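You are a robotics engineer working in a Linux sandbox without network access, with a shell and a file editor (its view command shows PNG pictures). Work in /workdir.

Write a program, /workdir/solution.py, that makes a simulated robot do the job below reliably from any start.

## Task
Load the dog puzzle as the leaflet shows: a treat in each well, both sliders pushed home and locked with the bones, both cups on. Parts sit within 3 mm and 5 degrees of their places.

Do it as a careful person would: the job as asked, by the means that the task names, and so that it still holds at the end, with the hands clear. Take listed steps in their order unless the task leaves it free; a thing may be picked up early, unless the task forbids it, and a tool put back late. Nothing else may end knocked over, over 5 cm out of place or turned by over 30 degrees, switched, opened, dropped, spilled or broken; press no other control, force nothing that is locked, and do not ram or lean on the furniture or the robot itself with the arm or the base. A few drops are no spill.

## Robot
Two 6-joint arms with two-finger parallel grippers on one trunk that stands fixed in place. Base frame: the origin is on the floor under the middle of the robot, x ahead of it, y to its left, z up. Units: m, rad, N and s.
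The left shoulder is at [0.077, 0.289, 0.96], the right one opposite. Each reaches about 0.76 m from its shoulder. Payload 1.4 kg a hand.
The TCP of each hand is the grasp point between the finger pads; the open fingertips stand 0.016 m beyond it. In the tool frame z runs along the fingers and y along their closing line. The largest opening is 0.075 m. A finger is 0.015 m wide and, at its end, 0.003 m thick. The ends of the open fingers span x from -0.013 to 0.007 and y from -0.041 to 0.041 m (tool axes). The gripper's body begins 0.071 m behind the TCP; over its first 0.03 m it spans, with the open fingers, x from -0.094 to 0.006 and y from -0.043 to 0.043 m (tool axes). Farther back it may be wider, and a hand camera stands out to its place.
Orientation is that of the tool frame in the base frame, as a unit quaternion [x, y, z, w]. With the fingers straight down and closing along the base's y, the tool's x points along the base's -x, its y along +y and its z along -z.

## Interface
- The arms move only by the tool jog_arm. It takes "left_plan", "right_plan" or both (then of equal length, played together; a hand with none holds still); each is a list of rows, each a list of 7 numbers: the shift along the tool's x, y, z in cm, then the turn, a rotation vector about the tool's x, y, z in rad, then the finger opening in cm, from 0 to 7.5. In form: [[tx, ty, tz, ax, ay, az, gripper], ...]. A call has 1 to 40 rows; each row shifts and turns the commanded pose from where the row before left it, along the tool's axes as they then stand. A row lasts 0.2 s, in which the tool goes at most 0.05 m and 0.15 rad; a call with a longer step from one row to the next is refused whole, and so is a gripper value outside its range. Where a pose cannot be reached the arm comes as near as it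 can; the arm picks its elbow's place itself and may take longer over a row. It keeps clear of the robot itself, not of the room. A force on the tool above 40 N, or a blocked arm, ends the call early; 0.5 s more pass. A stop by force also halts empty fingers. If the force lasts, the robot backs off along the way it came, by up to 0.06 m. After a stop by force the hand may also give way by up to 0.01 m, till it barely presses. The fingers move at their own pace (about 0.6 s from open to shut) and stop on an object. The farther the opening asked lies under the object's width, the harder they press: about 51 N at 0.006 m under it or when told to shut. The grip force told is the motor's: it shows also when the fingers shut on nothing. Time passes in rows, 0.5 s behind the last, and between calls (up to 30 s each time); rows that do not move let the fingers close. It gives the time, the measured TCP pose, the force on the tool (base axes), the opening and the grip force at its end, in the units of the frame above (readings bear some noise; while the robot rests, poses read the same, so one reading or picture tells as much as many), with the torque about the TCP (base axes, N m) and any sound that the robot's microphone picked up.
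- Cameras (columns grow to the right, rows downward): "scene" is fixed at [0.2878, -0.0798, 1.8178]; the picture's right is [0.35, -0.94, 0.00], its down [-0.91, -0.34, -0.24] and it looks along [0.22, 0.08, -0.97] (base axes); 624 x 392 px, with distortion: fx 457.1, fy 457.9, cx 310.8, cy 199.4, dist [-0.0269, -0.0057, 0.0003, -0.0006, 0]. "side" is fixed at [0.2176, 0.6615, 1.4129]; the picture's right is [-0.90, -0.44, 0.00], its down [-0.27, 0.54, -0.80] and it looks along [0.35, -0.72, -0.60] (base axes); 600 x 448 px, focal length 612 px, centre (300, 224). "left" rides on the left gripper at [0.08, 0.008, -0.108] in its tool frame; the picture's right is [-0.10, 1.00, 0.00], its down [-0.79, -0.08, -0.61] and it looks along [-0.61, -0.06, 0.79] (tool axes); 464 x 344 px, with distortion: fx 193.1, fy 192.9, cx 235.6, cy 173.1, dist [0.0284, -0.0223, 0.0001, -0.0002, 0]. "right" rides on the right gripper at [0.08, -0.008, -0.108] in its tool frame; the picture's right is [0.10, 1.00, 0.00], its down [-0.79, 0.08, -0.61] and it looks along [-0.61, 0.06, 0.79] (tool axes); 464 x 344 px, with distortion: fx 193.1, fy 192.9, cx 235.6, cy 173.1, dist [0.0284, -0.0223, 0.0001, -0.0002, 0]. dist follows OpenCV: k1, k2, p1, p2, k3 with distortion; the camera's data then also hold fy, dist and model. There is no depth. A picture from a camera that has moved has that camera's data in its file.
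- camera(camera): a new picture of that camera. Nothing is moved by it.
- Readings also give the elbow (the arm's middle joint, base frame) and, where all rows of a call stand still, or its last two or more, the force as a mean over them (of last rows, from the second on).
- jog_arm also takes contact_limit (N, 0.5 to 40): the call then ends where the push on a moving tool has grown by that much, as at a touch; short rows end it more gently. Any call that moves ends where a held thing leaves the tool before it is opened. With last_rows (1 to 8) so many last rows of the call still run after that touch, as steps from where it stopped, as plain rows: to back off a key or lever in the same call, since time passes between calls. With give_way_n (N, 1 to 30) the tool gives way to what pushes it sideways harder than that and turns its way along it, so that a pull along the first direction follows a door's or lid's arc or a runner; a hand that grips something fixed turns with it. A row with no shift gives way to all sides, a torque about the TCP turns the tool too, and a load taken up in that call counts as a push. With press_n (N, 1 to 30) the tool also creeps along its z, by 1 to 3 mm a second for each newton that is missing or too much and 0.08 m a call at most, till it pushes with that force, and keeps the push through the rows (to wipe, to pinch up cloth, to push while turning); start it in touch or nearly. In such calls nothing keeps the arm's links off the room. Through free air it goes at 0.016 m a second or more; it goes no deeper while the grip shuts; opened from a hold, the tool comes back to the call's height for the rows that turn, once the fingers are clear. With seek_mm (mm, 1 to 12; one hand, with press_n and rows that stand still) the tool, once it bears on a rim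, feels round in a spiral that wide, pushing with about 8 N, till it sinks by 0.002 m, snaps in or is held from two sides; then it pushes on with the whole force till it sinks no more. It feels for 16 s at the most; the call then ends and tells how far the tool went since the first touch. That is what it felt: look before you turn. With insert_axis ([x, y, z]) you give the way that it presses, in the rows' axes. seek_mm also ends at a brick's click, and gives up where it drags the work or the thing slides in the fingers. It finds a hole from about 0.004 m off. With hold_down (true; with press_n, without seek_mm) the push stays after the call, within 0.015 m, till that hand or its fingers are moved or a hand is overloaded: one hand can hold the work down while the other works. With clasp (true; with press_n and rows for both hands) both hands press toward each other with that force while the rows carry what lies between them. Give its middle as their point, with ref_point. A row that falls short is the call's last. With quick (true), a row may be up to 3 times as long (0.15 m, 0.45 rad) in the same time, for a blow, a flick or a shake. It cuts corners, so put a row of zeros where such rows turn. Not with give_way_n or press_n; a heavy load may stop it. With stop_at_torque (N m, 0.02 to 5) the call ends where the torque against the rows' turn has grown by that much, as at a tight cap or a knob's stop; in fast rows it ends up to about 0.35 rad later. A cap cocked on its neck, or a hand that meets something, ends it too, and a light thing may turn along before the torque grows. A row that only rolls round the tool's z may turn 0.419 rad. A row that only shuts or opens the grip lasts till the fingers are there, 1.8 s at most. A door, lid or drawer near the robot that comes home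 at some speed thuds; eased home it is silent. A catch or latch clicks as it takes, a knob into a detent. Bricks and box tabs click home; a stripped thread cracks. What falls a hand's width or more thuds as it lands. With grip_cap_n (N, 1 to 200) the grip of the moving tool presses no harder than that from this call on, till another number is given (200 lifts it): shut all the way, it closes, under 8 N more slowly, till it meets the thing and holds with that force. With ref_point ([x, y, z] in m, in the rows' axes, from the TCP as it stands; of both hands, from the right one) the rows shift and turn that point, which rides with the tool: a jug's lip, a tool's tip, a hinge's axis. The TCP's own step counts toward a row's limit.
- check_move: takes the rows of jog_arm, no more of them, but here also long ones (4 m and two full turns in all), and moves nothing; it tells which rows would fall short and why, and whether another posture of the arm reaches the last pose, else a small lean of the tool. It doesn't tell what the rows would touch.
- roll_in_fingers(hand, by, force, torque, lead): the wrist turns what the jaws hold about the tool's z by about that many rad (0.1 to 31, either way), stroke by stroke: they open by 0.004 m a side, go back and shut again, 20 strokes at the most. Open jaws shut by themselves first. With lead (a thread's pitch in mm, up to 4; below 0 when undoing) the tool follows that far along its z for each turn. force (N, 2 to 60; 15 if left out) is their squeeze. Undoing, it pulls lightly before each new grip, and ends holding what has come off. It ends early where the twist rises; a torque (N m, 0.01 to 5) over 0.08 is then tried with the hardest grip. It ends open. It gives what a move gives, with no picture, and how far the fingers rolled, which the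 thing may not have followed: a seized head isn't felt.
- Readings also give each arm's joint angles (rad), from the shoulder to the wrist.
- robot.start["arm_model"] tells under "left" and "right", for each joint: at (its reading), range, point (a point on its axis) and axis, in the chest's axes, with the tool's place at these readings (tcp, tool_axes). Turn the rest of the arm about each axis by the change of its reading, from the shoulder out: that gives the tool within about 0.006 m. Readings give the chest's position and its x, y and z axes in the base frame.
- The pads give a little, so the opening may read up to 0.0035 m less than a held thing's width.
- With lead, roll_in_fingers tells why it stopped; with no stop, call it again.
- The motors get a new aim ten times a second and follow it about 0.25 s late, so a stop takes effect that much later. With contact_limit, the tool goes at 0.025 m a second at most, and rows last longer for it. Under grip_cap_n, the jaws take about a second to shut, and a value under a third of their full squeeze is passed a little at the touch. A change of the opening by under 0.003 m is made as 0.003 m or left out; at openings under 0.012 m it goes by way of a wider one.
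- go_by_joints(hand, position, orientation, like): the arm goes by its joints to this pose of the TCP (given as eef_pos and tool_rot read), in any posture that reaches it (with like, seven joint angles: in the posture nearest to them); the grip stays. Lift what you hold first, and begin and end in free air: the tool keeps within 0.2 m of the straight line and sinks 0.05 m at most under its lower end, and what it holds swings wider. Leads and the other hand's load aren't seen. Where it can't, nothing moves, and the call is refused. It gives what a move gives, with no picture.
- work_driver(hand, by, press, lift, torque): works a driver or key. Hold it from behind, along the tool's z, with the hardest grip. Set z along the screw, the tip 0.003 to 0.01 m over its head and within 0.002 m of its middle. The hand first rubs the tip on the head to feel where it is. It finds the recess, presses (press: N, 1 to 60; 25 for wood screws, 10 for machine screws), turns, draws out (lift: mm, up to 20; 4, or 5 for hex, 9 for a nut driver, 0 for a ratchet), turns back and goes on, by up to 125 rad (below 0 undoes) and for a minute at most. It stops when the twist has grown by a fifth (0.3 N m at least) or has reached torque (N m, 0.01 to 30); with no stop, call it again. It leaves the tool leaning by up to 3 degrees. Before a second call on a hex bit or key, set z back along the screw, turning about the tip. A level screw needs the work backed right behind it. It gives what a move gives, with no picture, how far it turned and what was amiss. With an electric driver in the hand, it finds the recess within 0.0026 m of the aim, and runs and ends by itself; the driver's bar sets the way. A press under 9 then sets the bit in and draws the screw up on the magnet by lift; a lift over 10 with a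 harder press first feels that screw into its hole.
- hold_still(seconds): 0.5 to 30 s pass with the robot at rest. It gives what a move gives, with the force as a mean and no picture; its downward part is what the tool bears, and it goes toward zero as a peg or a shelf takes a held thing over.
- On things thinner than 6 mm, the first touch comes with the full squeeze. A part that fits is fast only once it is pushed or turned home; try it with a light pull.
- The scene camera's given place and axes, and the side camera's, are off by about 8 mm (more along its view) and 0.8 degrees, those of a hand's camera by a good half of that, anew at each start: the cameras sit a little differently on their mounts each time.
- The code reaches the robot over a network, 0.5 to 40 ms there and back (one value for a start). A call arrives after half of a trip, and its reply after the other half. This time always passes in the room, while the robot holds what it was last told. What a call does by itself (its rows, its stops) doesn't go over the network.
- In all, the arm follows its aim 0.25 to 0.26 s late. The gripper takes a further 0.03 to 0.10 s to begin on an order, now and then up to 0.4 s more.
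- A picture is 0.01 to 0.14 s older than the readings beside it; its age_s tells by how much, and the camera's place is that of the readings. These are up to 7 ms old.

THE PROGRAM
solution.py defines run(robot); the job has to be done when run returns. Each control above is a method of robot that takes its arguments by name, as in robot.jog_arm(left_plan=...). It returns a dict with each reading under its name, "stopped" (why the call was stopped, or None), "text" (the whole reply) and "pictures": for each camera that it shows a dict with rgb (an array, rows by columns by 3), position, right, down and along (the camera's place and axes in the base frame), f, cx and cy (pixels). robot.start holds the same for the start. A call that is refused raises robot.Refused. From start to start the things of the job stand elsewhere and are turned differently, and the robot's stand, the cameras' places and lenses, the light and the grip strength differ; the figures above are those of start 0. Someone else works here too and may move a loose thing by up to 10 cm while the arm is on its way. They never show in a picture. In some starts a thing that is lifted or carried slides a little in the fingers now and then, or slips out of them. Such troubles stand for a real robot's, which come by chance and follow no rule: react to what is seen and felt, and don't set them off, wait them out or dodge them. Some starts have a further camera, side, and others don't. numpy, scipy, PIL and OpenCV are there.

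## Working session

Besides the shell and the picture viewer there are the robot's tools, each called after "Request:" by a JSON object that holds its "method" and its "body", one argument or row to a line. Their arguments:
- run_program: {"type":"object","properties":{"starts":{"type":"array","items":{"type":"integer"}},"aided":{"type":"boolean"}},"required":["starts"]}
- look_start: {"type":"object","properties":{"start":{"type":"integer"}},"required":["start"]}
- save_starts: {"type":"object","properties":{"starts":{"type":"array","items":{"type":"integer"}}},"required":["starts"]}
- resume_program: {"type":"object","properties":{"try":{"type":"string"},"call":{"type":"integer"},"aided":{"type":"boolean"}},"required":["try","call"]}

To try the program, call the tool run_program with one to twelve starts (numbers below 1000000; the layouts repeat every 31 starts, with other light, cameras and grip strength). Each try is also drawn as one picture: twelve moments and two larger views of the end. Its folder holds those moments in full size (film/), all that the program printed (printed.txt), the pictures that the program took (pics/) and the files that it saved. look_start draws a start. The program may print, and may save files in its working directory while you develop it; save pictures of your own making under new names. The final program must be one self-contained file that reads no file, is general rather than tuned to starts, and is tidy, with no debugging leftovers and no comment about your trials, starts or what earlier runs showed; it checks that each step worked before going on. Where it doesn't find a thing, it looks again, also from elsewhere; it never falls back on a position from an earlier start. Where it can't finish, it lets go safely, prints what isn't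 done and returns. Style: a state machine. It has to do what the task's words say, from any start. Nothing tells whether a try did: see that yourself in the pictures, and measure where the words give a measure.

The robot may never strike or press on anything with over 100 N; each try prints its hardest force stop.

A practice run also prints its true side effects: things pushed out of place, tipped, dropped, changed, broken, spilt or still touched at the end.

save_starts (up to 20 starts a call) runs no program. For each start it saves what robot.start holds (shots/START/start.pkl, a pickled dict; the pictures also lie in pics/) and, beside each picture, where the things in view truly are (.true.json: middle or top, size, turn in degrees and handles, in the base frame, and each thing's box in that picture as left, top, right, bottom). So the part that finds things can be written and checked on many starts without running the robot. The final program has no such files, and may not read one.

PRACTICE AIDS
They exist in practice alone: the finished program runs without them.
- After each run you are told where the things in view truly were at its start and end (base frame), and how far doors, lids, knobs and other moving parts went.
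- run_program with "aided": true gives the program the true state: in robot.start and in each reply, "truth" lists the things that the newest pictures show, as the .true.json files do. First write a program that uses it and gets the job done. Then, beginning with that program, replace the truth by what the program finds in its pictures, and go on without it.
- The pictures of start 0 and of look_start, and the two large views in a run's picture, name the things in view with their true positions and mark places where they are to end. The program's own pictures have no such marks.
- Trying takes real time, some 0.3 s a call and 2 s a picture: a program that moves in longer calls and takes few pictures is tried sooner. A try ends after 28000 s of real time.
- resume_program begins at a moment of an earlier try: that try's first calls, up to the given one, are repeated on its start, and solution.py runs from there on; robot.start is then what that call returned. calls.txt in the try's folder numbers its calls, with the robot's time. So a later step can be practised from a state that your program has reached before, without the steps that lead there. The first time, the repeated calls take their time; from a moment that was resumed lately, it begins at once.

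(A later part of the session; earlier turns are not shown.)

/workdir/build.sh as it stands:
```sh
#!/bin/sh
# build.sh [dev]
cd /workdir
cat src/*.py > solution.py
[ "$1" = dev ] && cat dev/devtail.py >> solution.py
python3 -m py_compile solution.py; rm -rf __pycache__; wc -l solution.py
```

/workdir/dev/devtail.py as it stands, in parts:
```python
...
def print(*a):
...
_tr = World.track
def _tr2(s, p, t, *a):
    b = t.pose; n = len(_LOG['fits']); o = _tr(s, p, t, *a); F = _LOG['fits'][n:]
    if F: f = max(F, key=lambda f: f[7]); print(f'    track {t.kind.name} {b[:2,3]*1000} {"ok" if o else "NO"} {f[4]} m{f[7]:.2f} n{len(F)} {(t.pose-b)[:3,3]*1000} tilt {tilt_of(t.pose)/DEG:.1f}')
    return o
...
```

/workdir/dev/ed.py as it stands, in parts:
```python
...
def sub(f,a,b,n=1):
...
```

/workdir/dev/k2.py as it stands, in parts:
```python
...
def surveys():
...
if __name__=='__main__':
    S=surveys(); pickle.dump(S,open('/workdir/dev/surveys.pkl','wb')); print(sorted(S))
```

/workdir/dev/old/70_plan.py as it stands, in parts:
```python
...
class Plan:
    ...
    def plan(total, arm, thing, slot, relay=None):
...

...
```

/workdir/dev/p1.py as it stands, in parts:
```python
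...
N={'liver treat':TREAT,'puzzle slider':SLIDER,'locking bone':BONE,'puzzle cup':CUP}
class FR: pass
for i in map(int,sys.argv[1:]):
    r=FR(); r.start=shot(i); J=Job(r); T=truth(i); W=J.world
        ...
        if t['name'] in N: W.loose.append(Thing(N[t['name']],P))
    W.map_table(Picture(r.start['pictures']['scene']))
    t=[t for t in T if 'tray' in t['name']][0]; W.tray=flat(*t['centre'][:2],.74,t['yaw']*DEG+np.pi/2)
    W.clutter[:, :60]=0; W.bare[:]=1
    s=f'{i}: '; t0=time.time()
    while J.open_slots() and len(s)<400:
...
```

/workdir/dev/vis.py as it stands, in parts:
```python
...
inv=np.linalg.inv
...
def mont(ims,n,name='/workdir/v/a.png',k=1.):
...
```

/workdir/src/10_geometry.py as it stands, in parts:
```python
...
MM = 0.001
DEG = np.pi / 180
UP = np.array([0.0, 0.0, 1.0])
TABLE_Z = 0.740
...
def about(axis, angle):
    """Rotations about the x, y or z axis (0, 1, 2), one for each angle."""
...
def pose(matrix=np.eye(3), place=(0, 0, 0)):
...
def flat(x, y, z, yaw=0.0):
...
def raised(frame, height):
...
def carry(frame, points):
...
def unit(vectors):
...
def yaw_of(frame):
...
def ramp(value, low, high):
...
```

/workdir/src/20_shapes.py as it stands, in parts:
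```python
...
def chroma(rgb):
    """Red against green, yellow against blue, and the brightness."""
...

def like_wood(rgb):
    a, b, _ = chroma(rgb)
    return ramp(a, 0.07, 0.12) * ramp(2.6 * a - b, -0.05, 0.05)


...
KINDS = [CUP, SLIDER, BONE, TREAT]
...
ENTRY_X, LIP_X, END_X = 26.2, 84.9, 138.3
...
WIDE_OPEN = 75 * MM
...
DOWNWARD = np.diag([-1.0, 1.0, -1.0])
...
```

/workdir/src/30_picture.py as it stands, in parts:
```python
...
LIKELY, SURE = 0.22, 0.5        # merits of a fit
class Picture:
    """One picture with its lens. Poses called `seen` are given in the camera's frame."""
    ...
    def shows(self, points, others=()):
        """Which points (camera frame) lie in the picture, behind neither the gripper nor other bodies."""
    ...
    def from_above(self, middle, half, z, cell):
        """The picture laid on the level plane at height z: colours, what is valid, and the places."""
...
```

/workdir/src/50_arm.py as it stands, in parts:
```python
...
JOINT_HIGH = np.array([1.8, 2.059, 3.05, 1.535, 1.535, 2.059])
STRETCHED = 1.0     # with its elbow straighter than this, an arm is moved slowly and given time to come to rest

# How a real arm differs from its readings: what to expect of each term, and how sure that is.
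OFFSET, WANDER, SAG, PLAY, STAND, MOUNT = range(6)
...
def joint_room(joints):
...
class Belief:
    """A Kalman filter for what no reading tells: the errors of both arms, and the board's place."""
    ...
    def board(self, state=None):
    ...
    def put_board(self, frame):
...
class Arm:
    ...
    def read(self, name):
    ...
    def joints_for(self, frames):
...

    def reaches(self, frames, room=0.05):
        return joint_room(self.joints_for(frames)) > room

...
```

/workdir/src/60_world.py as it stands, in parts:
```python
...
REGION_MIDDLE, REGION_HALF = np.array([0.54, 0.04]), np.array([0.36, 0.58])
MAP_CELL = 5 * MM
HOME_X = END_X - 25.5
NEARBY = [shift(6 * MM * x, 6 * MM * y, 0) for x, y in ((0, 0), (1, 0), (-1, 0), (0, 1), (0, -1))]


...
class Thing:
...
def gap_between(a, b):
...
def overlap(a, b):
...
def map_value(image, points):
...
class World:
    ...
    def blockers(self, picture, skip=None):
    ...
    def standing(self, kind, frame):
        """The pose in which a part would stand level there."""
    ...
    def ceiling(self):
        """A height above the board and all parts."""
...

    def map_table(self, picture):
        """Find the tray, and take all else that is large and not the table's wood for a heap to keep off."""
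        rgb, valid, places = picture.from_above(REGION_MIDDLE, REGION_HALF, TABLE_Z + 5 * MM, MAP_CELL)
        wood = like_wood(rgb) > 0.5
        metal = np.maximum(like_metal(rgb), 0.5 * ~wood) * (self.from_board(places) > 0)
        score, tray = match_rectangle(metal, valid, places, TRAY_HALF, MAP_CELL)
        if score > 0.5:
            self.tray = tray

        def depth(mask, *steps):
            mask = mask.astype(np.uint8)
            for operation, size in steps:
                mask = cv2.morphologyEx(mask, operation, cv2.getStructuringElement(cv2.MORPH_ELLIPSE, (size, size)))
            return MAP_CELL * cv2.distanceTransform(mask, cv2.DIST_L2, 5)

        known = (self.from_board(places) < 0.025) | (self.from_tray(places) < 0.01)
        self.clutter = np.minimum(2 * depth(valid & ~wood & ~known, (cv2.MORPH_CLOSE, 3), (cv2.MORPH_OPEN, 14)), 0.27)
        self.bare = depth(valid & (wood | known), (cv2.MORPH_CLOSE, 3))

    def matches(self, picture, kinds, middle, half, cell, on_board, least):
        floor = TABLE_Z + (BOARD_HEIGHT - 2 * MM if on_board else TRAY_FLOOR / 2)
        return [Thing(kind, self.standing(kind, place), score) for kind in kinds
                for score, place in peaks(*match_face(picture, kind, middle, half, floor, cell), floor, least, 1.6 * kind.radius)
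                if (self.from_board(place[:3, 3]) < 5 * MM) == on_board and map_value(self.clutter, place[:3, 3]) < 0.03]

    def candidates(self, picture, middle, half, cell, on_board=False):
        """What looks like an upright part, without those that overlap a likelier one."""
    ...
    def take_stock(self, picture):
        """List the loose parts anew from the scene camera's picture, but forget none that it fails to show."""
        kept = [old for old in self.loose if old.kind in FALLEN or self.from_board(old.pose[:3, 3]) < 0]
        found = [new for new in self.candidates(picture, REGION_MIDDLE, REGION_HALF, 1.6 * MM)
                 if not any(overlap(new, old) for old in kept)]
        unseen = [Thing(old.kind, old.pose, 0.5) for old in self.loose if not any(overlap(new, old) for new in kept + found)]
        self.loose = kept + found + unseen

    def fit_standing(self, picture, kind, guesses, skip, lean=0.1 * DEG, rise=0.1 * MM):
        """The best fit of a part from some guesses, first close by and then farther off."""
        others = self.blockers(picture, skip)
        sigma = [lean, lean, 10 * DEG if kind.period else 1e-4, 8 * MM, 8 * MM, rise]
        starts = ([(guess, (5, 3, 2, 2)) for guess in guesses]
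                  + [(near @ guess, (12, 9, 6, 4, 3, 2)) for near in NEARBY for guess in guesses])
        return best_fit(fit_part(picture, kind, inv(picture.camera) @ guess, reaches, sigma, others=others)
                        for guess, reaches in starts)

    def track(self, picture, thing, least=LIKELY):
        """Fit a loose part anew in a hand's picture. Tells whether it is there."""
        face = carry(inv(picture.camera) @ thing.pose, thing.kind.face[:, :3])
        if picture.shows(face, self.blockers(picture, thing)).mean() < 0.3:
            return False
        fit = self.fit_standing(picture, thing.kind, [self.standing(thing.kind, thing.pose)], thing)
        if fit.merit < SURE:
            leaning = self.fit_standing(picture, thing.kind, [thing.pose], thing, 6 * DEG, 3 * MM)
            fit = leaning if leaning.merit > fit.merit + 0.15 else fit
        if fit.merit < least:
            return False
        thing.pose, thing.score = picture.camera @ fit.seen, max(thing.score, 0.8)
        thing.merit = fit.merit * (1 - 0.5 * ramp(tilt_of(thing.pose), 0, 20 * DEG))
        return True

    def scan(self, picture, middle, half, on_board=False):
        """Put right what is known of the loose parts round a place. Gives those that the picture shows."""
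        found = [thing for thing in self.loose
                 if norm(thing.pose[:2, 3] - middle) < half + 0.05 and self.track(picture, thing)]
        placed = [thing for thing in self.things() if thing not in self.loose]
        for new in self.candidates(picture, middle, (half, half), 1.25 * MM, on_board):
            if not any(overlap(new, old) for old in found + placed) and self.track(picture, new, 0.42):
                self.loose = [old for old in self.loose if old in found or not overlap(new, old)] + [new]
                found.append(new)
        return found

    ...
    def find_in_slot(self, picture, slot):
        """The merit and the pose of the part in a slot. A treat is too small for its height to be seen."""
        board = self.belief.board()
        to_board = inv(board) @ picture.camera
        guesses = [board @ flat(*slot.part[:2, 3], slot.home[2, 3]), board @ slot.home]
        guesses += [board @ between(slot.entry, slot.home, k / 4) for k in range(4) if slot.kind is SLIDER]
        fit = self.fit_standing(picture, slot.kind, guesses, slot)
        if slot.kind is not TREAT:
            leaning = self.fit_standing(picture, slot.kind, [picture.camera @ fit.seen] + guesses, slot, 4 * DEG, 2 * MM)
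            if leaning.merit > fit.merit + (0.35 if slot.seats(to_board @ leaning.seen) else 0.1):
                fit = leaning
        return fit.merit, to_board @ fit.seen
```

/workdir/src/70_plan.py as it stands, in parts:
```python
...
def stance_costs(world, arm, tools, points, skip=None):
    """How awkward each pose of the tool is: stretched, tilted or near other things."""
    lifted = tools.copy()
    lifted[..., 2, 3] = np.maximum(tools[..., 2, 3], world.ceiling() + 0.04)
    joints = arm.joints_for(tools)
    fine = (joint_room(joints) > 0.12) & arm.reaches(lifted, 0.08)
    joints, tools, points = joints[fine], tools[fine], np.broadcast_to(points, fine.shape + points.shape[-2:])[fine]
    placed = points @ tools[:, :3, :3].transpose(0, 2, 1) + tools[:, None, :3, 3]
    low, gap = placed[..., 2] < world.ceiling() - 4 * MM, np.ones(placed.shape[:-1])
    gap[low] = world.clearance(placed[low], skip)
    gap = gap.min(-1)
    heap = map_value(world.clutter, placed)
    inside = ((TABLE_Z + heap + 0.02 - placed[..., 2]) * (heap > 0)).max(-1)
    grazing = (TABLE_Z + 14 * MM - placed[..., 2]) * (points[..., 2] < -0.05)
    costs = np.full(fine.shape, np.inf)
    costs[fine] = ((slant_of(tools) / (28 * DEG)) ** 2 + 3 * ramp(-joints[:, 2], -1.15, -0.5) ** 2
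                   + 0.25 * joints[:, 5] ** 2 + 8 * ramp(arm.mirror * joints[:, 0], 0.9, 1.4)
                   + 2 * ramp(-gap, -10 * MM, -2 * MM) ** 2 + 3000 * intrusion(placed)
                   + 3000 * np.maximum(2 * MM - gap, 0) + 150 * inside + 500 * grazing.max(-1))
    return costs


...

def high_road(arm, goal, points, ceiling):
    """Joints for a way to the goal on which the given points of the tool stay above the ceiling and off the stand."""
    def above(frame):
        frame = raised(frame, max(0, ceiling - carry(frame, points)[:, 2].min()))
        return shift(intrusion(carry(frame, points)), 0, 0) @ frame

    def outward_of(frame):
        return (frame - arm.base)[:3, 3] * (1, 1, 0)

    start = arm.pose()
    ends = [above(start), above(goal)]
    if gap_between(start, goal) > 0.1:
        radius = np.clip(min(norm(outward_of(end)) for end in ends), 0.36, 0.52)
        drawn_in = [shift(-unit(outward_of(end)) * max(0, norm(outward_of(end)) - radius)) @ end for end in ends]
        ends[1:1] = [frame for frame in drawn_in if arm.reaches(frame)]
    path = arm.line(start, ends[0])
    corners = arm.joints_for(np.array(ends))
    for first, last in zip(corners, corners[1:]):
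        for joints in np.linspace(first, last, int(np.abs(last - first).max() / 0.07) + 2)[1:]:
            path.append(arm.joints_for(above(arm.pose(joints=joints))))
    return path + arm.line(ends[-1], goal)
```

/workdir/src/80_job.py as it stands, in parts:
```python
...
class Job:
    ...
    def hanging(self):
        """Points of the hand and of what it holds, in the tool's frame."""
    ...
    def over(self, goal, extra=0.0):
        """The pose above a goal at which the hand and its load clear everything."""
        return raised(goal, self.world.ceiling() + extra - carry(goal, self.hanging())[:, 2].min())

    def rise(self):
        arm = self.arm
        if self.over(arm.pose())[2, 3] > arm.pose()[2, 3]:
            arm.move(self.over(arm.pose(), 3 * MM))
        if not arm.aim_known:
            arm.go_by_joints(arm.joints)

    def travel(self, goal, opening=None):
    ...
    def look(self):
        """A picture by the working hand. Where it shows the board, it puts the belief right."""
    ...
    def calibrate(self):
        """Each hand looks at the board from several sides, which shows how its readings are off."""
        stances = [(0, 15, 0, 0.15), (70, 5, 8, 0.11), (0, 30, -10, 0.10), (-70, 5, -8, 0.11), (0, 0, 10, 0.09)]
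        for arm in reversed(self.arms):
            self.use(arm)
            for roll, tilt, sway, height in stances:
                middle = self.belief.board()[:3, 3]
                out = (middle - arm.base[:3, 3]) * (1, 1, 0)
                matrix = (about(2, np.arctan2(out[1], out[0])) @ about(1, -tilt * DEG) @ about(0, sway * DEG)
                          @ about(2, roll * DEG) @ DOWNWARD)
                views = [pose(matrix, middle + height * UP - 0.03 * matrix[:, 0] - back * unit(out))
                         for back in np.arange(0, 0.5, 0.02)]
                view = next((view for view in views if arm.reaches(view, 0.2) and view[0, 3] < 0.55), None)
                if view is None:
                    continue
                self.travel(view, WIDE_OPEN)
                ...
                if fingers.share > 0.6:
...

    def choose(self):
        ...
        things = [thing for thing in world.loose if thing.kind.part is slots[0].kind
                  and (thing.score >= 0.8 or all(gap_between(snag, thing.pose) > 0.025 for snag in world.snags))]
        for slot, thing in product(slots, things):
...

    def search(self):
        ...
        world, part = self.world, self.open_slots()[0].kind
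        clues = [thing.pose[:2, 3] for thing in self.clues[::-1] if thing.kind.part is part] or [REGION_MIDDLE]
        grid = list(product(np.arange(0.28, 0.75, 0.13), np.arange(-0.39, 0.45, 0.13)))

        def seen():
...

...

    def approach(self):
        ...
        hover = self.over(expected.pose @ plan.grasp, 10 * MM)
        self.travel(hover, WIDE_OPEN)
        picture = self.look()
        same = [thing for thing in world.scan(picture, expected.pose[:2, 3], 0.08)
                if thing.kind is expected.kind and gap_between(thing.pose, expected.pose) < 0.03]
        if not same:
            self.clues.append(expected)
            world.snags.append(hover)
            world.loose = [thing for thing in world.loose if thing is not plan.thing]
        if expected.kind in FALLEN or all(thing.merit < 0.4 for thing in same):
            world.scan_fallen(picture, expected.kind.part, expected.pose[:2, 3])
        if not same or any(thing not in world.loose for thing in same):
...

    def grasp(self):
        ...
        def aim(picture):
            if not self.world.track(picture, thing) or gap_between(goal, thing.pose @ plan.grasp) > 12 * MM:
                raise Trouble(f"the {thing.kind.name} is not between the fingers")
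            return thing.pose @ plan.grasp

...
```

View /workdir/v/a.png

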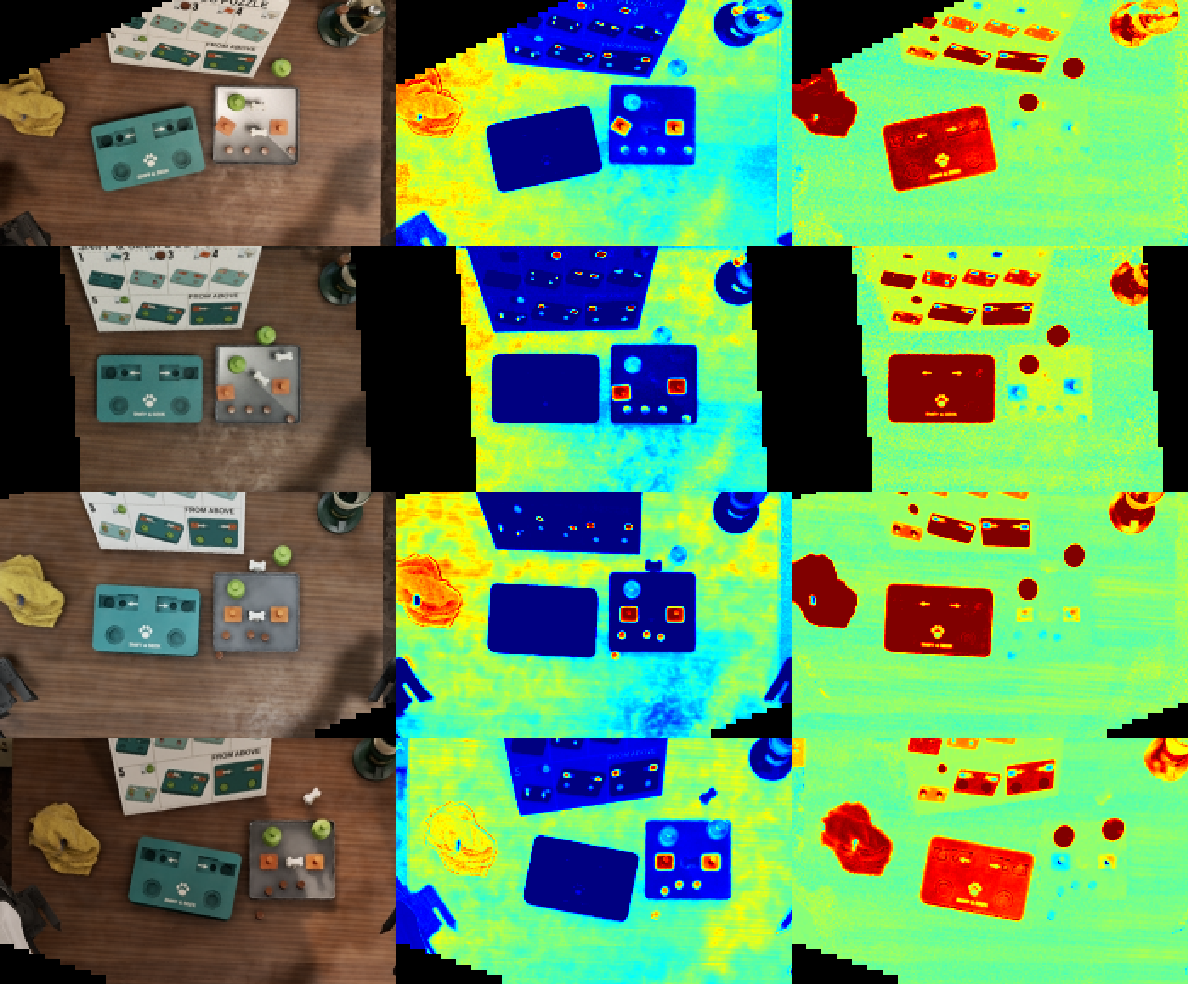

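```bash
cd /workdir; cp -r src bak/src_019; cat dev/ed.py; head -20 src/10_geometry.py; grep -n "like_wood" src/*.py; cat > /tmp/e1.py <<'E'
from ed import *
sub('20','''def like_wood(rgb):
    a, b, _ = chroma(rgb)
    return ramp(a, 0.07, 0.12) * ramp(2.6 * a - b, -0.05, 0.05)
''','''def like_table(rgb, valid):
    """What has the hue of the brown that fills most of a picture; glare only makes it paler."""
    a, b, _ = chroma(rgb)
    brown = valid & (a > 0.1)
    tint = (a + 1j * b) / complex(np.median(a[brown]), np.median(b[brown]))
    return (tint.real > 0.25) & (np.abs(tint.imag) < 0.25 * tint.real)
''')
sub('60','''        wood = like_wood(rgb) > 0.5
''','''        wood = like_table(rgb, valid)
''')
E
PYTHONPATH=/workdir/dev python3 /tmp/e1.py; cd dev; cat > k4.py <<'E'
from lib import *
S=pickle.load(open('surveys.pkl','rb')); ims=[]
show=list(map(int,sys.argv[1].split(',')))
for n in (sorted(S) if len(sys.argv)>2 else show):
    d,cam,B,T=S[n]; p=Picture(d); p.camera=cam; bel=Belief(); bel.put_board(B); W=World(bel); W.map_table(p); W.take_stock(p)
    b=[t for t in T if 'board' in t['name']][0]; M=B@inv(flat(*b['centre'][:2],.774,b['yaw']*DEG))
    P=[(k,carry(M,np.array(t['centre']))) for t in T for k in KINDS if k.name in t['name']]
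    tr=[t for t in T if 'tray' in t['name']][0]
    s=f'{n}: tray {norm((carry(M,np.array(tr["centre"]))-W.tray[:3,3])[:2])*1000:.0f}'
    for k,q in P:
        c=[t for t in W.loose if t.kind is k and norm((t.pose[:3,3]-q)[:2])<.015]
        if not c: s+=f' MISS {k.name[0]}({q[0]*1000:.0f},{q[1]*1000:.0f})'
        elif c[0].score<.6: s+=f' low {k.name[0]}{c[0].score:.2f}'
        if map_value(W.clutter,q)>0: s+=f' HEAP {k.name[0]}{map_value(W.clutter,q):.2f}'
    for t in W.loose:
        if not any(t.kind is k and norm((t.pose[:3,3]-q)[:2])<.015 for k,q in P) and min(np.hypot(t.pose[0,3]-.06,t.pose[1,3]-y) for y in(.3,-.3))<.73: s+=f' false {t.kind.name[0]}({t.pose[0,3]*1000:.0f},{t.pose[1,3]*1000:.0f}){t.score:.2f}'
    print(s)
    if n in show:
        rgb,valid,places=p.from_above(REGION_MIDDLE,REGION_HALF,TABLE_Z+5*MM,3*MM); im=(np.clip(rgb,0,255)*valid[...,None]).astype(np.uint8).copy(); c=map_value(W.clutter,places)
        for lv,col in((0.001,(255,0,0)),(0.08,(255,255,0))):
            cs,_=cv2.findContours((c>lv).astype(np.uint8),cv2.RETR_LIST,cv2.CHAIN_APPROX_NONE); cv2.drawContours(im,cs,-1,col,1)
        cs,_=cv2.findContours((map_value(W.bare,places)>.04).astype(np.uint8),cv2.RETR_LIST,cv2.CHAIN_APPROX_NONE); cv2.drawContours(im,cs,-1,(0,255,255),1)
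        ims.append(np.ascontiguousarray(im.transpose(1,0,2)[::-1,::-1]))
mont(ims,3)
E
time python3 k4.py 20,12,0,26,11,22,9,7,1 all
```

```text
import os; os.chdir('/workdir')
def sub(f,a,b,n=1):
    f=next('src/'+x for x in os.listdir('src') if x.startswith(f)) if f.isdigit() else f
    s=open(f).read(); assert a in s,(f,a); open(f,'w').write(s.replace(a,b) if n==0 else s.replace(a,b,n))
from collections import Counter
from contextlib import suppress
from dataclasses import dataclass
from enum import Enum, auto
from itertools import product

import cv2
import numpy as np
from numpy.linalg import inv, norm
from scipy.spatial import ConvexHull
from scipy.spatial.transform import Rotation

MM = 0.001
DEG = np.pi / 180
UP = np.array([0.0, 0.0, 1.0])
TABLE_Z = 0.740


# ---------------------------------------------------------------- geometry

src/20_shapes.py:52:def like_wood(rgb):
src/60_world.py:133:        wood = like_wood(rgb) > 0.5Traceback (most recent call last):
  File "/workdir/dev/k4.py", line 8, in <module>
    tr=[t for t in T if 'tray' in t['name']][0]
       ~~~~~~~~~~~~~~~~~~~~~~~~~~~~~~~~~~~~~^^^
IndexError: list index out of range

real	0m4.387s
user	0m4.422s
sys	0m0.184s
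```

```bash
cd /workdir/dev; sed -i "s/tr=\[t for t in T if 'tray' in t\['name'\]\]\[0\]/tr=([t for t in T if 'tray' in t['name']]+[b])[0]/" k4.py; time python3 k4.py 20,12,0,26,11,22,9,7,1 all
```

```text
0: tray 317
1: tray 2 low c0.58
2: tray 316 false t(734,96)0.69 false t(724,139)0.61
3: tray 3
4: tray 321 false t(726,-66)0.68 false t(735,53)0.67
5: tray 313 false t(742,120)0.65
6: tray 2
7: tray 5
8: tray 1 false t(745,-48)0.66 false t(743,-166)0.60
9: tray 1 MISS t(350,-230) false t(743,-117)0.72 false t(743,-235)0.69
10: tray 317 low c0.60 false t(737,34)0.71 false t(746,152)0.69 false t(338,-467)0.63
11: tray 2 low c0.54
12: tray 2 false t(716,51)0.58
13: tray 2 false t(738,-109)0.68
14: tray 2
15: tray 4 low c0.60 low c0.57 false t(734,-32)0.72 false t(726,-150)0.71
16: tray 314 false t(753,78)0.66 false t(743,122)0.65
17: tray 315 false t(730,19)0.70 false t(734,136)0.62
18: tray 319 MISS t(330,-89) false t(753,154)0.65
19: tray 5 MISS b(491,-132) MISS s(503,-200) false t(590,474)0.72 false t(498,-202)0.68 false t(694,-178)0.66
20: tray 3 MISS b(592,-129) false b(775,-331)0.51 false t(250,576)0.56
21: tray 321 false t(750,104)0.69 false t(754,251)0.62
22: tray 4 MISS t(367,-250) low c0.58 false t(735,62)0.61 false t(732,-54)0.54
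23: tray 4 false t(735,-118)0.70
24: tray 2 false t(729,-70)0.71 false t(730,48)0.71 false t(751,195)0.61
25: tray 0
26: tray 2 MISS t(383,-141) low c0.55
27: tray 2 false t(737,-144)0.69 false t(734,-262)0.68
28: tray 2 low c0.59
29: tray 1 false t(770,133)0.61
30: tray 3
real	1m36.618s
user	1m35.503s
sys	0m1.743s
```

View /workdir/v/a.png

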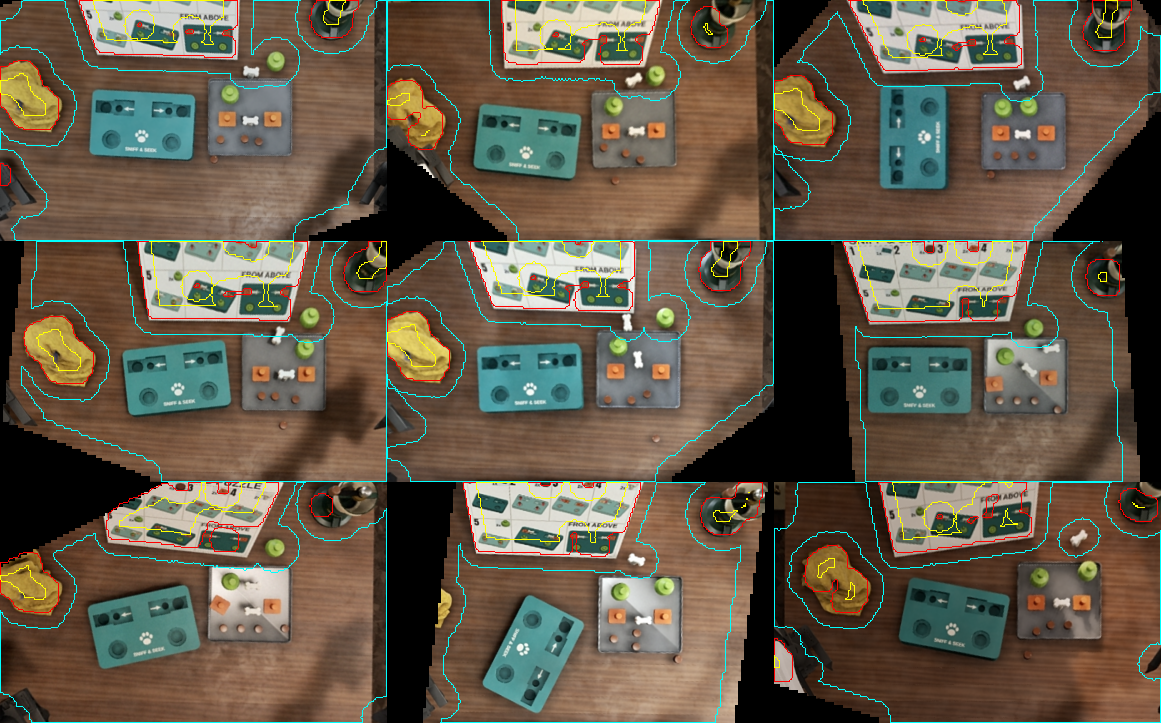

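```bash
cd /workdir; cat > /tmp/e2.py <<'E'
from ed import *
sub('60','''        self.clutter = np.minimum(2 * depth(valid & ~wood & ~known, (cv2.MORPH_CLOSE, 3), (cv2.MORPH_OPEN, 14)), 0.27)
        self.bare = depth(valid & (wood | known), (cv2.MORPH_CLOSE, 3))
''','''        free = cv2.morphologyEx((valid & (wood | known)).astype(np.uint8), cv2.MORPH_OPEN, np.ones((2, 2)))
        _, patches, sizes, _ = cv2.connectedComponentsWithStats(free, connectivity=4)
        free = (free > 0) & (sizes[patches, cv2.CC_STAT_AREA] * MAP_CELL ** 2 > 0.01)
        self.clutter = np.minimum(3 * depth(valid & ~free, cv2.MORPH_OPEN, 14), 0.27)
        self.bare = depth(free, cv2.MORPH_CLOSE, 3)
''')
sub('60','''        def depth(mask, *steps):
            mask = mask.astype(np.uint8)
            for operation, size in steps:
                mask = cv2.morphologyEx(mask, operation, cv2.getStructuringElement(cv2.MORPH_ELLIPSE, (size, size)))
            return MAP_CELL * cv2.distanceTransform(mask, cv2.DIST_L2, 5)
''','''        def depth(mask, operation, size):
            disc = cv2.getStructuringElement(cv2.MORPH_ELLIPSE, (size, size))
            return MAP_CELL * cv2.distanceTransform(cv2.morphologyEx(mask.astype(np.uint8), operation, disc), cv2.DIST_L2, 5)
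''')
sub('60','''cv2.MORPH_OPEN, 14), 0.27)''','''cv2.MORPH_OPEN, 13), 0.27)''')
sub('60','''        free = cv2.morphologyEx((valid & (wood | known)).astype(np.uint8), cv2.MORPH_OPEN, np.ones((2, 2)))
        _, patches, sizes, _ = cv2.connectedComponentsWithStats(free, connectivity=4)
        free = (free > 0) & (sizes[patches, cv2.CC_STAT_AREA] * MAP_CELL ** 2 > 0.01)
''','''        free = depth(valid & (wood | known), cv2.MORPH_OPEN, 3) > 0
        _, patches, sizes, _ = cv2.connectedComponentsWithStats(free.astype(np.uint8), connectivity=4)
        free &= sizes[patches, cv2.CC_STAT_AREA] * MAP_CELL ** 2 > 0.01
''')
sub('60','map_value(self.clutter, place[:3, 3]) < 0.03]','map_value(self.clutter, place[:3, 3]) < 0.02]')
# priors
sub('60','''NEARBY = [''','''# How far a fit may stray from its guess: in lean, in yaw, along the table and in height.
STANDING = (0.1 * DEG, 10 * DEG, 8 * MM, 0.1 * MM)
LEANING = (6 * DEG, 10 * DEG, 8 * MM, 3 * MM)
HALF_IN = (4 * DEG, 10 * DEG, 8 * MM, 2 * MM)
JUST_SEEN = (0.1 * DEG, 1 * DEG, 0.6 * MM, 1 * MM)      # a low camera tells a part's height better than its distance
NEARBY = [''')
sub('60','''guesses, skip, lean=0.1 * DEG, rise=0.1 * MM):''','''guesses, skip, freedom=STANDING):''')
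sub('60','''        others = self.blockers(picture, skip)
        sigma = [lean, lean, 10 * DEG if kind.period else 1e-4, 8 * MM, 8 * MM, rise]
''','''        others, (lean, yaw, slide, rise) = self.blockers(picture, skip), freedom
        sigma = [lean, lean, yaw if kind.period else 1e-4, slide, slide, rise]
''')
sub('60','''    def track(self, picture, thing, least=LIKELY):
        """Fit a loose part anew in a hand's picture. Tells whether it is there."""
        face = carry(inv(picture.camera) @ thing.pose, thing.kind.face[:, :3])
        if picture.shows(face, self.blockers(picture, thing)).mean() < 0.3:
            return False
        fit = self.fit_standing(picture, thing.kind, [self.standing(thing.kind, thing.pose)], thing)
        if fit.merit < SURE:
            leaning = self.fit_standing(picture, thing.kind, [thing.pose], thing, 6 * DEG, 3 * MM)
''','''    def share_in_view(self, picture, thing):
        face = carry(inv(picture.camera) @ thing.pose, thing.kind.face[:, :3])
        return picture.shows(face, self.blockers(picture, thing)).mean()

    def track(self, picture, thing, least=LIKELY, freedom=STANDING):
        """Fit a loose part anew in a hand's picture. Tells whether it is there."""
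        if self.share_in_view(picture, thing) < 0.3:
            return False
        fit = self.fit_standing(picture, thing.kind, [self.standing(thing.kind, thing.pose)], thing, freedom)
        if fit.merit < SURE:
            leaning = self.fit_standing(picture, thing.kind, [thing.pose], thing, LEANING)
''')
sub('60','''+ guesses, slot, 4 * DEG, 2 * MM)''','''+ guesses, slot, HALF_IN)''')
sub('60','''        found = [thing for thing in self.loose
                 if norm(thing.pose[:2, 3] - middle) < half + 0.05 and self.track(picture, thing)]
''','''        near = [thing for thing in self.loose if norm(thing.pose[:2, 3] - middle) < half + 0.05]
        found = [thing for thing in near if self.track(picture, thing)]
        self.loose = [thing for thing in self.loose
                      if thing not in near or thing.score > UNSEEN or self.share_in_view(picture, thing) < 0.9]
''')
sub('60','Thing(old.kind, old.pose, 0.5)','Thing(old.kind, old.pose, UNSEEN)')
sub('60','max(thing.score, 0.8)','max(thing.score, CONFIRMED)')
sub('60','''HOME_X = END_X - 25.5
''','''HOME_X = END_X - 25.5
UNSEEN, DOUBTFUL, CONFIRMED = 0.5, 0.6, 0.8             # scores of a loose part
''')
sub('80','''            if not self.world.track(picture, thing) or gap_between(goal, thing.pose @ plan.grasp) > 12 * MM:
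''','''            there = self.world.track(picture, thing, freedom=JUST_SEEN)
            if not there or gap_between(goal, thing.pose @ plan.grasp) > 12 * MM:
''')
E
PYTHONPATH=/workdir/dev python3 /tmp/e2.py; cd dev; sed -i 's/def _tr2(s, p, t, \*a):/def _tr2(s, p, t, *a, **k):/; s/o = _tr(s, p, t, \*a);/o = _tr(s, p, t, *a, **k);/' devtail.py; python3 k4.py 20,12,0,26,11,22,9,7,1 all
```

```text
0: tray 317
1: tray 2 low c0.58
2: tray 316
3: tray 3
4: tray 321
5: tray 313
6: tray 2
7: tray 5
8: tray 1
9: tray 1 MISS t(350,-230)
10: tray 317 low c0.60 false t(338,-467)0.63
11: tray 2 low c0.54
12: tray 2
13: tray 2
14: tray 2
15: tray 4 low c0.60 low c0.57
16: tray 314
17: tray 315
18: tray 319 MISS t(330,-89)
19: tray 5 MISS b(491,-132) MISS s(503,-200) false t(590,474)0.72 false t(498,-202)0.68 false t(694,-178)0.66
20: tray 3 MISS b(592,-129) false b(775,-331)0.51 false t(250,576)0.56
21: tray 321
22: tray 4 MISS t(367,-250) low c0.58
23: tray 4
24: tray 2
25: tray 0
26: tray 2 MISS t(383,-141) low c0.55
27: tray 2
28: tray 2 low c0.59
29: tray 1
30: tray 3
```

```bash
cd /workdir; cat > /tmp/e3.py <<'E'
from ed import *
sub('60','''        found = [new for new in self.candidates(picture, REGION_MIDDLE, REGION_HALF, 1.6 * MM)
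                 if not any(overlap(new, old) for old in kept)]
''','''        found = [new for new in self.candidates(picture, REGION_MIDDLE, REGION_HALF, 1.6 * MM)
                 if not any(overlap(new, old) for old in kept) and (new.score > DOUBTFUL or not self.by_a_heap(new))]
''')
sub('60','''    def map_table(self, picture):''','''    def by_a_heap(self, thing):
        return map_value(self.clutter, carry(thing.pose, about(2, np.arange(12) * 30 * DEG) @ (0.04, 0, 0))).any()

    def map_table(self, picture):''')
sub('50','''STRETCHED = 1.0     # with its elbow straighter than this, an arm is moved slowly and given time to come to rest
''','''STRETCHED = 1.0     # with its elbow straighter than this, an arm is moved slowly and given time to come to rest
STRAIGHT = 0.55     # and with it straighter than this, friction reads as a great force
''')
sub('70','''    joints = arm.joints_for(tools)
    fine = (joint_room(joints) > 0.12) & arm.reaches(lifted, 0.08)
    joints, tools, points = joints[fine], tools[fine], np.broadcast_to(points, fine.shape + points.shape[-2:])[fine]
''','''    joints, high = arm.joints_for(tools), arm.joints_for(lifted)
    fine = (joint_room(joints) > 0.12) & (joint_room(high) > 0.06)
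    joints, tools, points = joints[fine], tools[fine], np.broadcast_to(points, fine.shape + points.shape[-2:])[fine]
    stretch = ramp(-joints[:, 2], -1.15, -0.5) ** 2 + ramp(-high[fine][:, 2], -STRAIGHT - 0.2, -STRAIGHT + 0.1)
''')
sub('70','''+ 3 * ramp(-joints[:, 2], -1.15, -0.5) ** 2
''','''+ 3 * stretch
''')
sub('70','''def high_road(''','''def hoisted(arm, frame, points, height):
    """A pose with the lowest of some points of the tool at a height, tilted outward as far as the elbow needs."""
    outward = yaw_of(frame[:3, 3:] - arm.base[:3, 3:])
    tilts = about(2, outward) @ about(1, -np.arange(25) * DEG) @ about(2, -outward)
    frames = pose(tilts @ frame[:3, :3], frame[:3, 3])
    frames[:, 2, 3] = height - (frames[:, 2, :3] @ points.T).min(-1)
    return frames[np.argmax(arm.joints_for(frames)[:, 2] > STRAIGHT)]


def high_road(''')
sub('70','''        frame = raised(frame, max(0, ceiling - carry(frame, points)[:, 2].min()))
''','''        frame = hoisted(arm, frame, points, max(ceiling, carry(frame, points)[:, 2].min()))
''')
sub('80','''        return raised(goal, self.world.ceiling() + extra - carry(goal, self.hanging())[:, 2].min())
''','''        return hoisted(self.arm, goal, self.hanging(), self.world.ceiling() + extra)
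''')
sub('80','''        if self.over(arm.pose())[2, 3] > arm.pose()[2, 3]:
''','''        if carry(arm.pose(), self.hanging())[:, 2].min() < self.world.ceiling():
''')
sub('80','''        self.travel(hover, WIDE_OPEN)
        picture = self.look()
        same =''','''        world.snags.append(hover)
        self.travel(hover, WIDE_OPEN)
        picture = self.look()
        same =''')
sub('80','''        if not same:
            self.clues.append(expected)
            world.snags.append(hover)
''','''        if same:
            world.snags.pop()
        else:
            self.clues.append(expected)
''')
sub('80','thing.score >= 0.8','thing.score >= CONFIRMED')
sub('80','''        clues = [thing.pose[:2, 3] for thing in self.clues[::-1] if thing.kind.part is part] or [REGION_MIDDLE]
''','''        clues = [thing.pose[:2, 3] for thing in self.clues[::-1] if thing.kind.part is part]
        clues += [REGION_MIDDLE if world.tray is None else world.tray[:2, 3]]
''')
E
PYTHONPATH=/workdir/dev python3 /tmp/e3.py; sed -n 20,110p src/10_geometry.py
```

```text
def rot(vector):
    return cv2.Rodrigues(np.array(vector, float))[0]


def rotvec(matrix):
    return Rotation.from_matrix(matrix).as_rotvec()


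def about(axis, angle):
    """Rotations about the x, y or z axis (0, 1, 2), one for each angle."""
    out = np.zeros(np.shape(angle) + (3, 3))
    a, b = (axis + 1) % 3, (axis + 2) % 3
    out[..., axis, axis] = 1
    out[..., a, a] = out[..., b, b] = np.cos(angle)
    out[..., b, a], out[..., a, b] = np.sin(angle), -np.sin(angle)
    return out


def pose(matrix=np.eye(3), place=(0, 0, 0)):
    out = np.zeros(np.shape(matrix)[:-2] + (4, 4))
    out[..., :3, :3], out[..., :3, 3], out[..., 3, 3] = matrix, place, 1
    return out


def shift(*place):
    return pose(place=np.ravel(place))


def flat(x, y, z, yaw=0.0):
    return pose(rot([0, 0, yaw]), (x, y, z))


def from_twist(twist):
    """A pose from (rotation vector, shift)."""
    return pose(rot(twist[:3]), twist[3:])


def to_twist(frame):
    return np.r_[rotvec(frame[:3, :3]), frame[:3, 3]]


def raised(frame, height):
    return shift(0, 0, height) @ frame


def between(start, end, share):
    turn = rotvec(end[:3, :3] @ start[:3, :3].T)
    return pose(rot(share * turn) @ start[:3, :3], start[:3, 3] + share * (end - start)[:3, 3])


def apart(a, b):
    """The distance and the angle between two poses."""
    return norm((a - b)[:3, 3]), norm(rotvec(a[:3, :3].T @ b[:3, :3]))


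def carry(frame, points):
    return np.asarray(points) @ frame[:3, :3].T + frame[:3, 3]


def squared(matrix):
    """The rotation nearest to a rounded matrix."""
    u, _, v = np.linalg.svd(matrix)
    return u @ v


def unit(vectors):
    return vectors / np.maximum(norm(vectors, axis=-1, keepdims=True), 1e-12)


def yaw_of(frame):
    return np.arctan2(frame[1, 0], frame[0, 0])


def tilt_of(frame):
    return np.arccos(np.clip(frame[2, 2], -1, 1))


def wrap(angle, period=2 * np.pi):
    return (angle + period / 2) % period - period / 2


def ramp(value, low, high):
    return np.clip((value - low) / (high - low), 0, 1)


def box_distance(points, half, corner=0.0):
    """Signed distance in the plane from a centred rectangle with round corners."""
    return prism_distance(*(np.abs(points[..., k]) - half[k] + corner for k in (0, 1))) - corner
```

```bash
cd /workdir; cat > /tmp/e4.py <<'E'
from ed import *
sub('70','''    return frames[np.argmax(arm.joints_for(frames)[:, 2] > STRAIGHT)]''','''    return frames[np.minimum(arm.joints_for(frames)[:, 2], STRAIGHT).argmax()]''')
sub('70','''    outward = yaw_of(frame[:3, 3:] - arm.base[:3, 3:])''','''    outward = arm.bearing(frame[:3, 3])''')
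sub('50','''    def reaches(self''','''    def bearing(self, place):
        x, y, _ = place - self.base[:3, 3]
        return np.arctan2(y, x)

    def reaches(self''')
sub('80','''                out = (middle - arm.base[:3, 3]) * (1, 1, 0)
                matrix = (about(2, np.arctan2(out[1], out[0])) @ about(1, -tilt * DEG) @ about(0, sway * DEG)
                          @ about(2, roll * DEG) @ DOWNWARD)
                views = [pose(matrix, middle + height * UP - 0.03 * matrix[:, 0] - back * unit(out))
''','''                facing = about(2, arm.bearing(middle))
                matrix = facing @ about(1, -tilt * DEG) @ about(0, sway * DEG) @ about(2, roll * DEG) @ DOWNWARD
                views = [pose(matrix, middle + height * UP - 0.03 * matrix[:, 0] - back * facing[:, 0])
''')
E
PYTHONPATH=/workdir/dev python3 /tmp/e4.py; cd dev; (python3 p1.py 0 20 26 14 10 > /tmp/pa.txt 2>&1 & python3 p1.py 17 18 5 2 11 > /tmp/pb.txt 2>&1; wait); cat /tmp/pa.txt /tmp/pb.txt
```

```text
0: tL21(4) tL14(5) tR7(7)>tL14(3) tR7(8)>tL21(5) sR14(5)>sL14(2) sR21(7)>sL21(2) bR14w45(7)>bL14w45(4) bR48w45(14)>bL21w45(4) cR35(7) cR48(17)>cL0(1)  25s
20: tL21(4) tR21(5) tR7(5)>tL0(2) tR0(9)>tL21(4) sR14(5)>sL7(1) sR21(6)>sL14(2) bR14w45(6)>bL7w45(3) bR28w45(9)>bL14w45(4) cR35(7) cR54(11)>cL0(1)  26s
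26: tR7(3) tR21(4) tR0(6)>tL0(2) tR0(6)>tL14(3) sR28(4) sR7(5)>sL14(2) bR21w24(6) bR48w47(15)>bL14w45(3) cR28(4) cR28(7)>cL0(1)  28s
14: tR21(5) tR7(5)>tL0(2) tR7(7)>tL21(4) tL35(11) sR7(6)>sL21(2) sR21(8)>sL28(4) bR14w45(8)>bL21w45(4) bR54w45(17)>bL28w45(6) cR28(4) cR35(7)>cL0(1)  31s
10: tL0(2) tL0(2) tL7(3) tL14(3) sL14(2) sR7(4)>sL7(1) bL21w45(4) bR48w45(12)>bL7w45(3) cL28(5) cR28(6)>cL0(1)  14s
17: tL0(2) tL7(3) tL0(2) tL21(4) sL14(2) sR7(4)>sL0(1) bL21w45(5) bR54w47(15)>bL0w45(3) cL28(4) cR28(6)>cL0(1)  20s
18: tL0(3) tL21(4) tL28(6) tL14(7) sL14(39) sR7(45)>sL7(1) bL48w23(31)>bL7w45(3) bL21w45(43) cR42(21)>cL0(1) cR21(33)>cL0(1)  27s
5: tL7(3) tL14(3) tR0(5)>tL7(3) tL21(9) sL21(2) sR7(4)>sL7(1) bR7w45(6)>bL7w45(3) bR21w45(8)>bL14w45(3) cR28(6) cR42(9)>cL0(1)  26s
2: tL0(2) tL0(2) tL7(3) tL14(3) sL14(2) sR7(4)>sL7(1) bL21w45(4) bR42w45(11)>bL7w45(3) cL28(4) cR28(6)>cL0(1)  23s
11: tL7(4) tR0(5)>tL0(2) tR0(5)>tL0(2) tL21(5) sR0(4)>sL7(1) sL28(4) bR0w45(7)>bL7w45(3) bR35w24(11)>bL14w45(3) cR28(4) cR35(7)>cL0(1)  23s
```

```bash
cd /workdir/dev; python3 - <<'E'
s=open('p1.py').read()
s=s.replace("W.map_table(Picture(r.start['pictures']['scene']))","d,cam,B,_=SV[i]; pp=Picture(d); pp.camera=J.belief.board()@inv(B)@cam; W.map_table(pp)").replace("    W.clutter[:, :60]=0; W.bare[:]=1\n","").replace("class FR: pass","class FR: pass\nSV=pickle.load(open('dev/surveys.pkl','rb'))")
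open('p1.py','w').write(s)
E
(python3 p1.py 18 1 3 4 6 7 8 9 12 13 15 > /tmp/pa.txt 2>&1 & python3 p1.py 16 19 21 22 23 24 25 27 28 29 30 > /tmp/pb.txt 2>&1; wait); cat /tmp/pa.txt /tmp/pb.txt
```

```text
18: tL7(3) tL0(3) tL14(3) tL7(6) sL14(2) sR7(4)>sL7(1) bL21w45(4) bR48w45(12)>bL7w45(3) cR21(5)>cL0(1) cR42(9)>cL0(1)  23s
1: tL0(3) tL14(4) tL21(4) tR0(6)>tL0(2) sR0(4)>sL7(1) sL28(4) bR7w45(6)>bL7w45(3) bR35w45(9)>bL7w45(3) cR28(4) cR35(7)>cL0(1)  25s
3: tR21(4) tL21(4) tL14(6) tR7(8)>tL14(3) sR0(4)>sL0(1) sL28(4) bR7w45(6)>bL7w45(3) bR21w45(7)>bL7w45(3) cR28(4) cR35(8)>cL0(1)  25s
4: tL14(3) tL7(4) tL0(4) tL21(6) sL21(3) sR7(4)>sL0(1) bR7w45(6)>bL0w24(3) bR21w45(7)>bL0w24(3) cR21(5)>cL0(1) cL35(7)  25s
6: tL0(2) tR14(3) tL14(3) tL21(4) sR21(3) sR0(4)>sL0(1) bR21w45(4) bR42w45(10)>bL0w45(2) cR21(5)>cL0(1) cR28(6)>cL7(1)  25s
7: tL14(3) tL0(4) tL21(4) tL28(7) sR0(4)>sL0(1) sL28(4) bR7w45(6)>bL0w24(3) bR35w45(10)>bL7w24(3) cR21(4) cR28(7)>cL21(2)  25s
8: tL7(3) tR14(3) tL21(4) tR28(6) sR0(4)>sL7(1) sR7(5)>sL14(2) bR0w45(6)>bL7w45(3) bR35w45(9) cR14(2) cR21(5)>cL0(1)  22s
9: tR7(3) tR21(4) tR0(6)>tL0(2) tR7(6)>tL7(3) sR0(4)>sL7(1) sR28(4) bR0w45(6)>bL7w45(3) bR28w45(8) cR14(2) cR35(7)  23s
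12: tL14(3) tL21(4) tR0(5)>tL0(2) tR14(13)>tL21(4) sL21(3) sR0(4)>sL7(1) bR7w45(7)>bL7w45(3) bR21w45(8)>bL14w45(3) cR21(4) cR35(7)>cL0(1)  27s
13: tL7(3) tL21(4) tR0(5)>tL0(2) tL28(7) sR0(4)>sL7(1) sL28(4) bR7w45(6)>bL7w45(3) bR35w24(12)>bL14w45(3) cR21(3) cR28(6)>cL0(1)  22s
15: tR0(2) tR7(4) tR7(6)>tL14(3) tR7(11)>tL28(8) sR7(1) sR28(5) bR7w45(3) bR28w45(12)>bL21w24(6) cR21(3) cR21(7)>cL7(3)  20s
16: tL14(3) tL7(3) tR0(5)>tL7(3) tL21(9) sL14(2) sR7(5)>sL7(2) bL28w45(6) bR42w24(13)>bL14w45(3) cR21(5)>cL0(1) cR28(7)>cL0(1)  27s
19: tL14(3) tL21(4) tR0(5)>tL0(2) tR7(8)>tL21(4) sL28(4) sR0(4)>sL7(1) bR7w45(6)>bL7w45(3) bR42w47(13)>bL14w45(4) cR21(3) cR28(6)>cL0(1)  25s
21: tL7(3) tL14(3) tL7(3) tL21(4) sL14(2) sR7(4)>sL0(1) bR7w45(6)>bL7w45(3) bR42w45(11)>bL7w45(3) cR28(5) cR35(7)>cL0(1)  21s
22: tL14(3) tR7(6)>tL0(2) tR28(6) tR0(7)>tL0(3) sR21(3) sR14(5)>sL0(1) bR21w45(5) bR42w47(12)>bL0w24(3) cR21(5)>cL0(1) cR28(6)>cL0(1)  31s
23: tR14(3) tR28(6) tR7(7)>tL0(2) tR7(8)>tL7(3) sR0(4)>sL7(1) sL28(5) bR0w45(6)>bL7w45(3) bR42w45(13)>bL21w45(4) cR21(2) cR28(6)>cL0(1)  27s
24: tL0(3) tL14(3) tL21(5) tL28(9) sR0(4)>sL0(1) sL28(4) bR7w45(6)>bL0w24(3) bR35w24(13)>bL0w45(4) cR21(5)>cL0(1) cR28(7)>cL7(2)  27s
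25: tR21(4) tL7(4) tR7(6)>tL7(3) tL21(6) sL28(4) sR0(4)>sL7(1) bR7w45(6)>bL7w45(3) bR35w24(12)>bL14w45(3) cR21(3) cR28(6)>cL0(1)  26s
27: tR14(3) tR0(6)>tL0(2) tR0(6)>tL7(3) tR28(17) sR0(4)>sL7(1) sR7(6)>sL7(2) bR0w45(6)>bL7w45(3) bR14w45(8)>bL21w45(4) cR14(2) cR21(5)>cL0(1)  29s
28: tL14(3) tL7(4) tL21(4) tR7(6)>tL7(3) sR0(4)>sL0(1) sL28(4) bR7w45(6)>bL0w24(3) bR21w45(7)>bL7w24(3) cR28(5) cR42(8)>cL0(1)  24s
29: tL14(3) tL21(4) tR7(5)>tL0(2) tL21(7) sL28(4) sR0(4)>sL7(1) bR7w45(6)>bL7w45(3) bR35w24(11)>bL14w45(3) cR21(3) cR28(6)>cL0(1)  24s
30: tR7(3) tR21(4) tR0(5)>tL0(2) tR0(6)>tL7(3) sR0(4)>sL14(1) sR28(4) bR28w45(6) bR35w24(11)>bL14w45(3) cR14(2) cR21(5)>cL0(1)  10s
```

```bash
cd /workdir; ./build.sh dev && python3 -m pyflakes solution.py 2>/dev/null | head; df -h /workdir | tail -1; du -sh runs
```

```text
2249 solution.py
/dev/vda        252G  3.6G   78G   5% /
2.0G	runs
```

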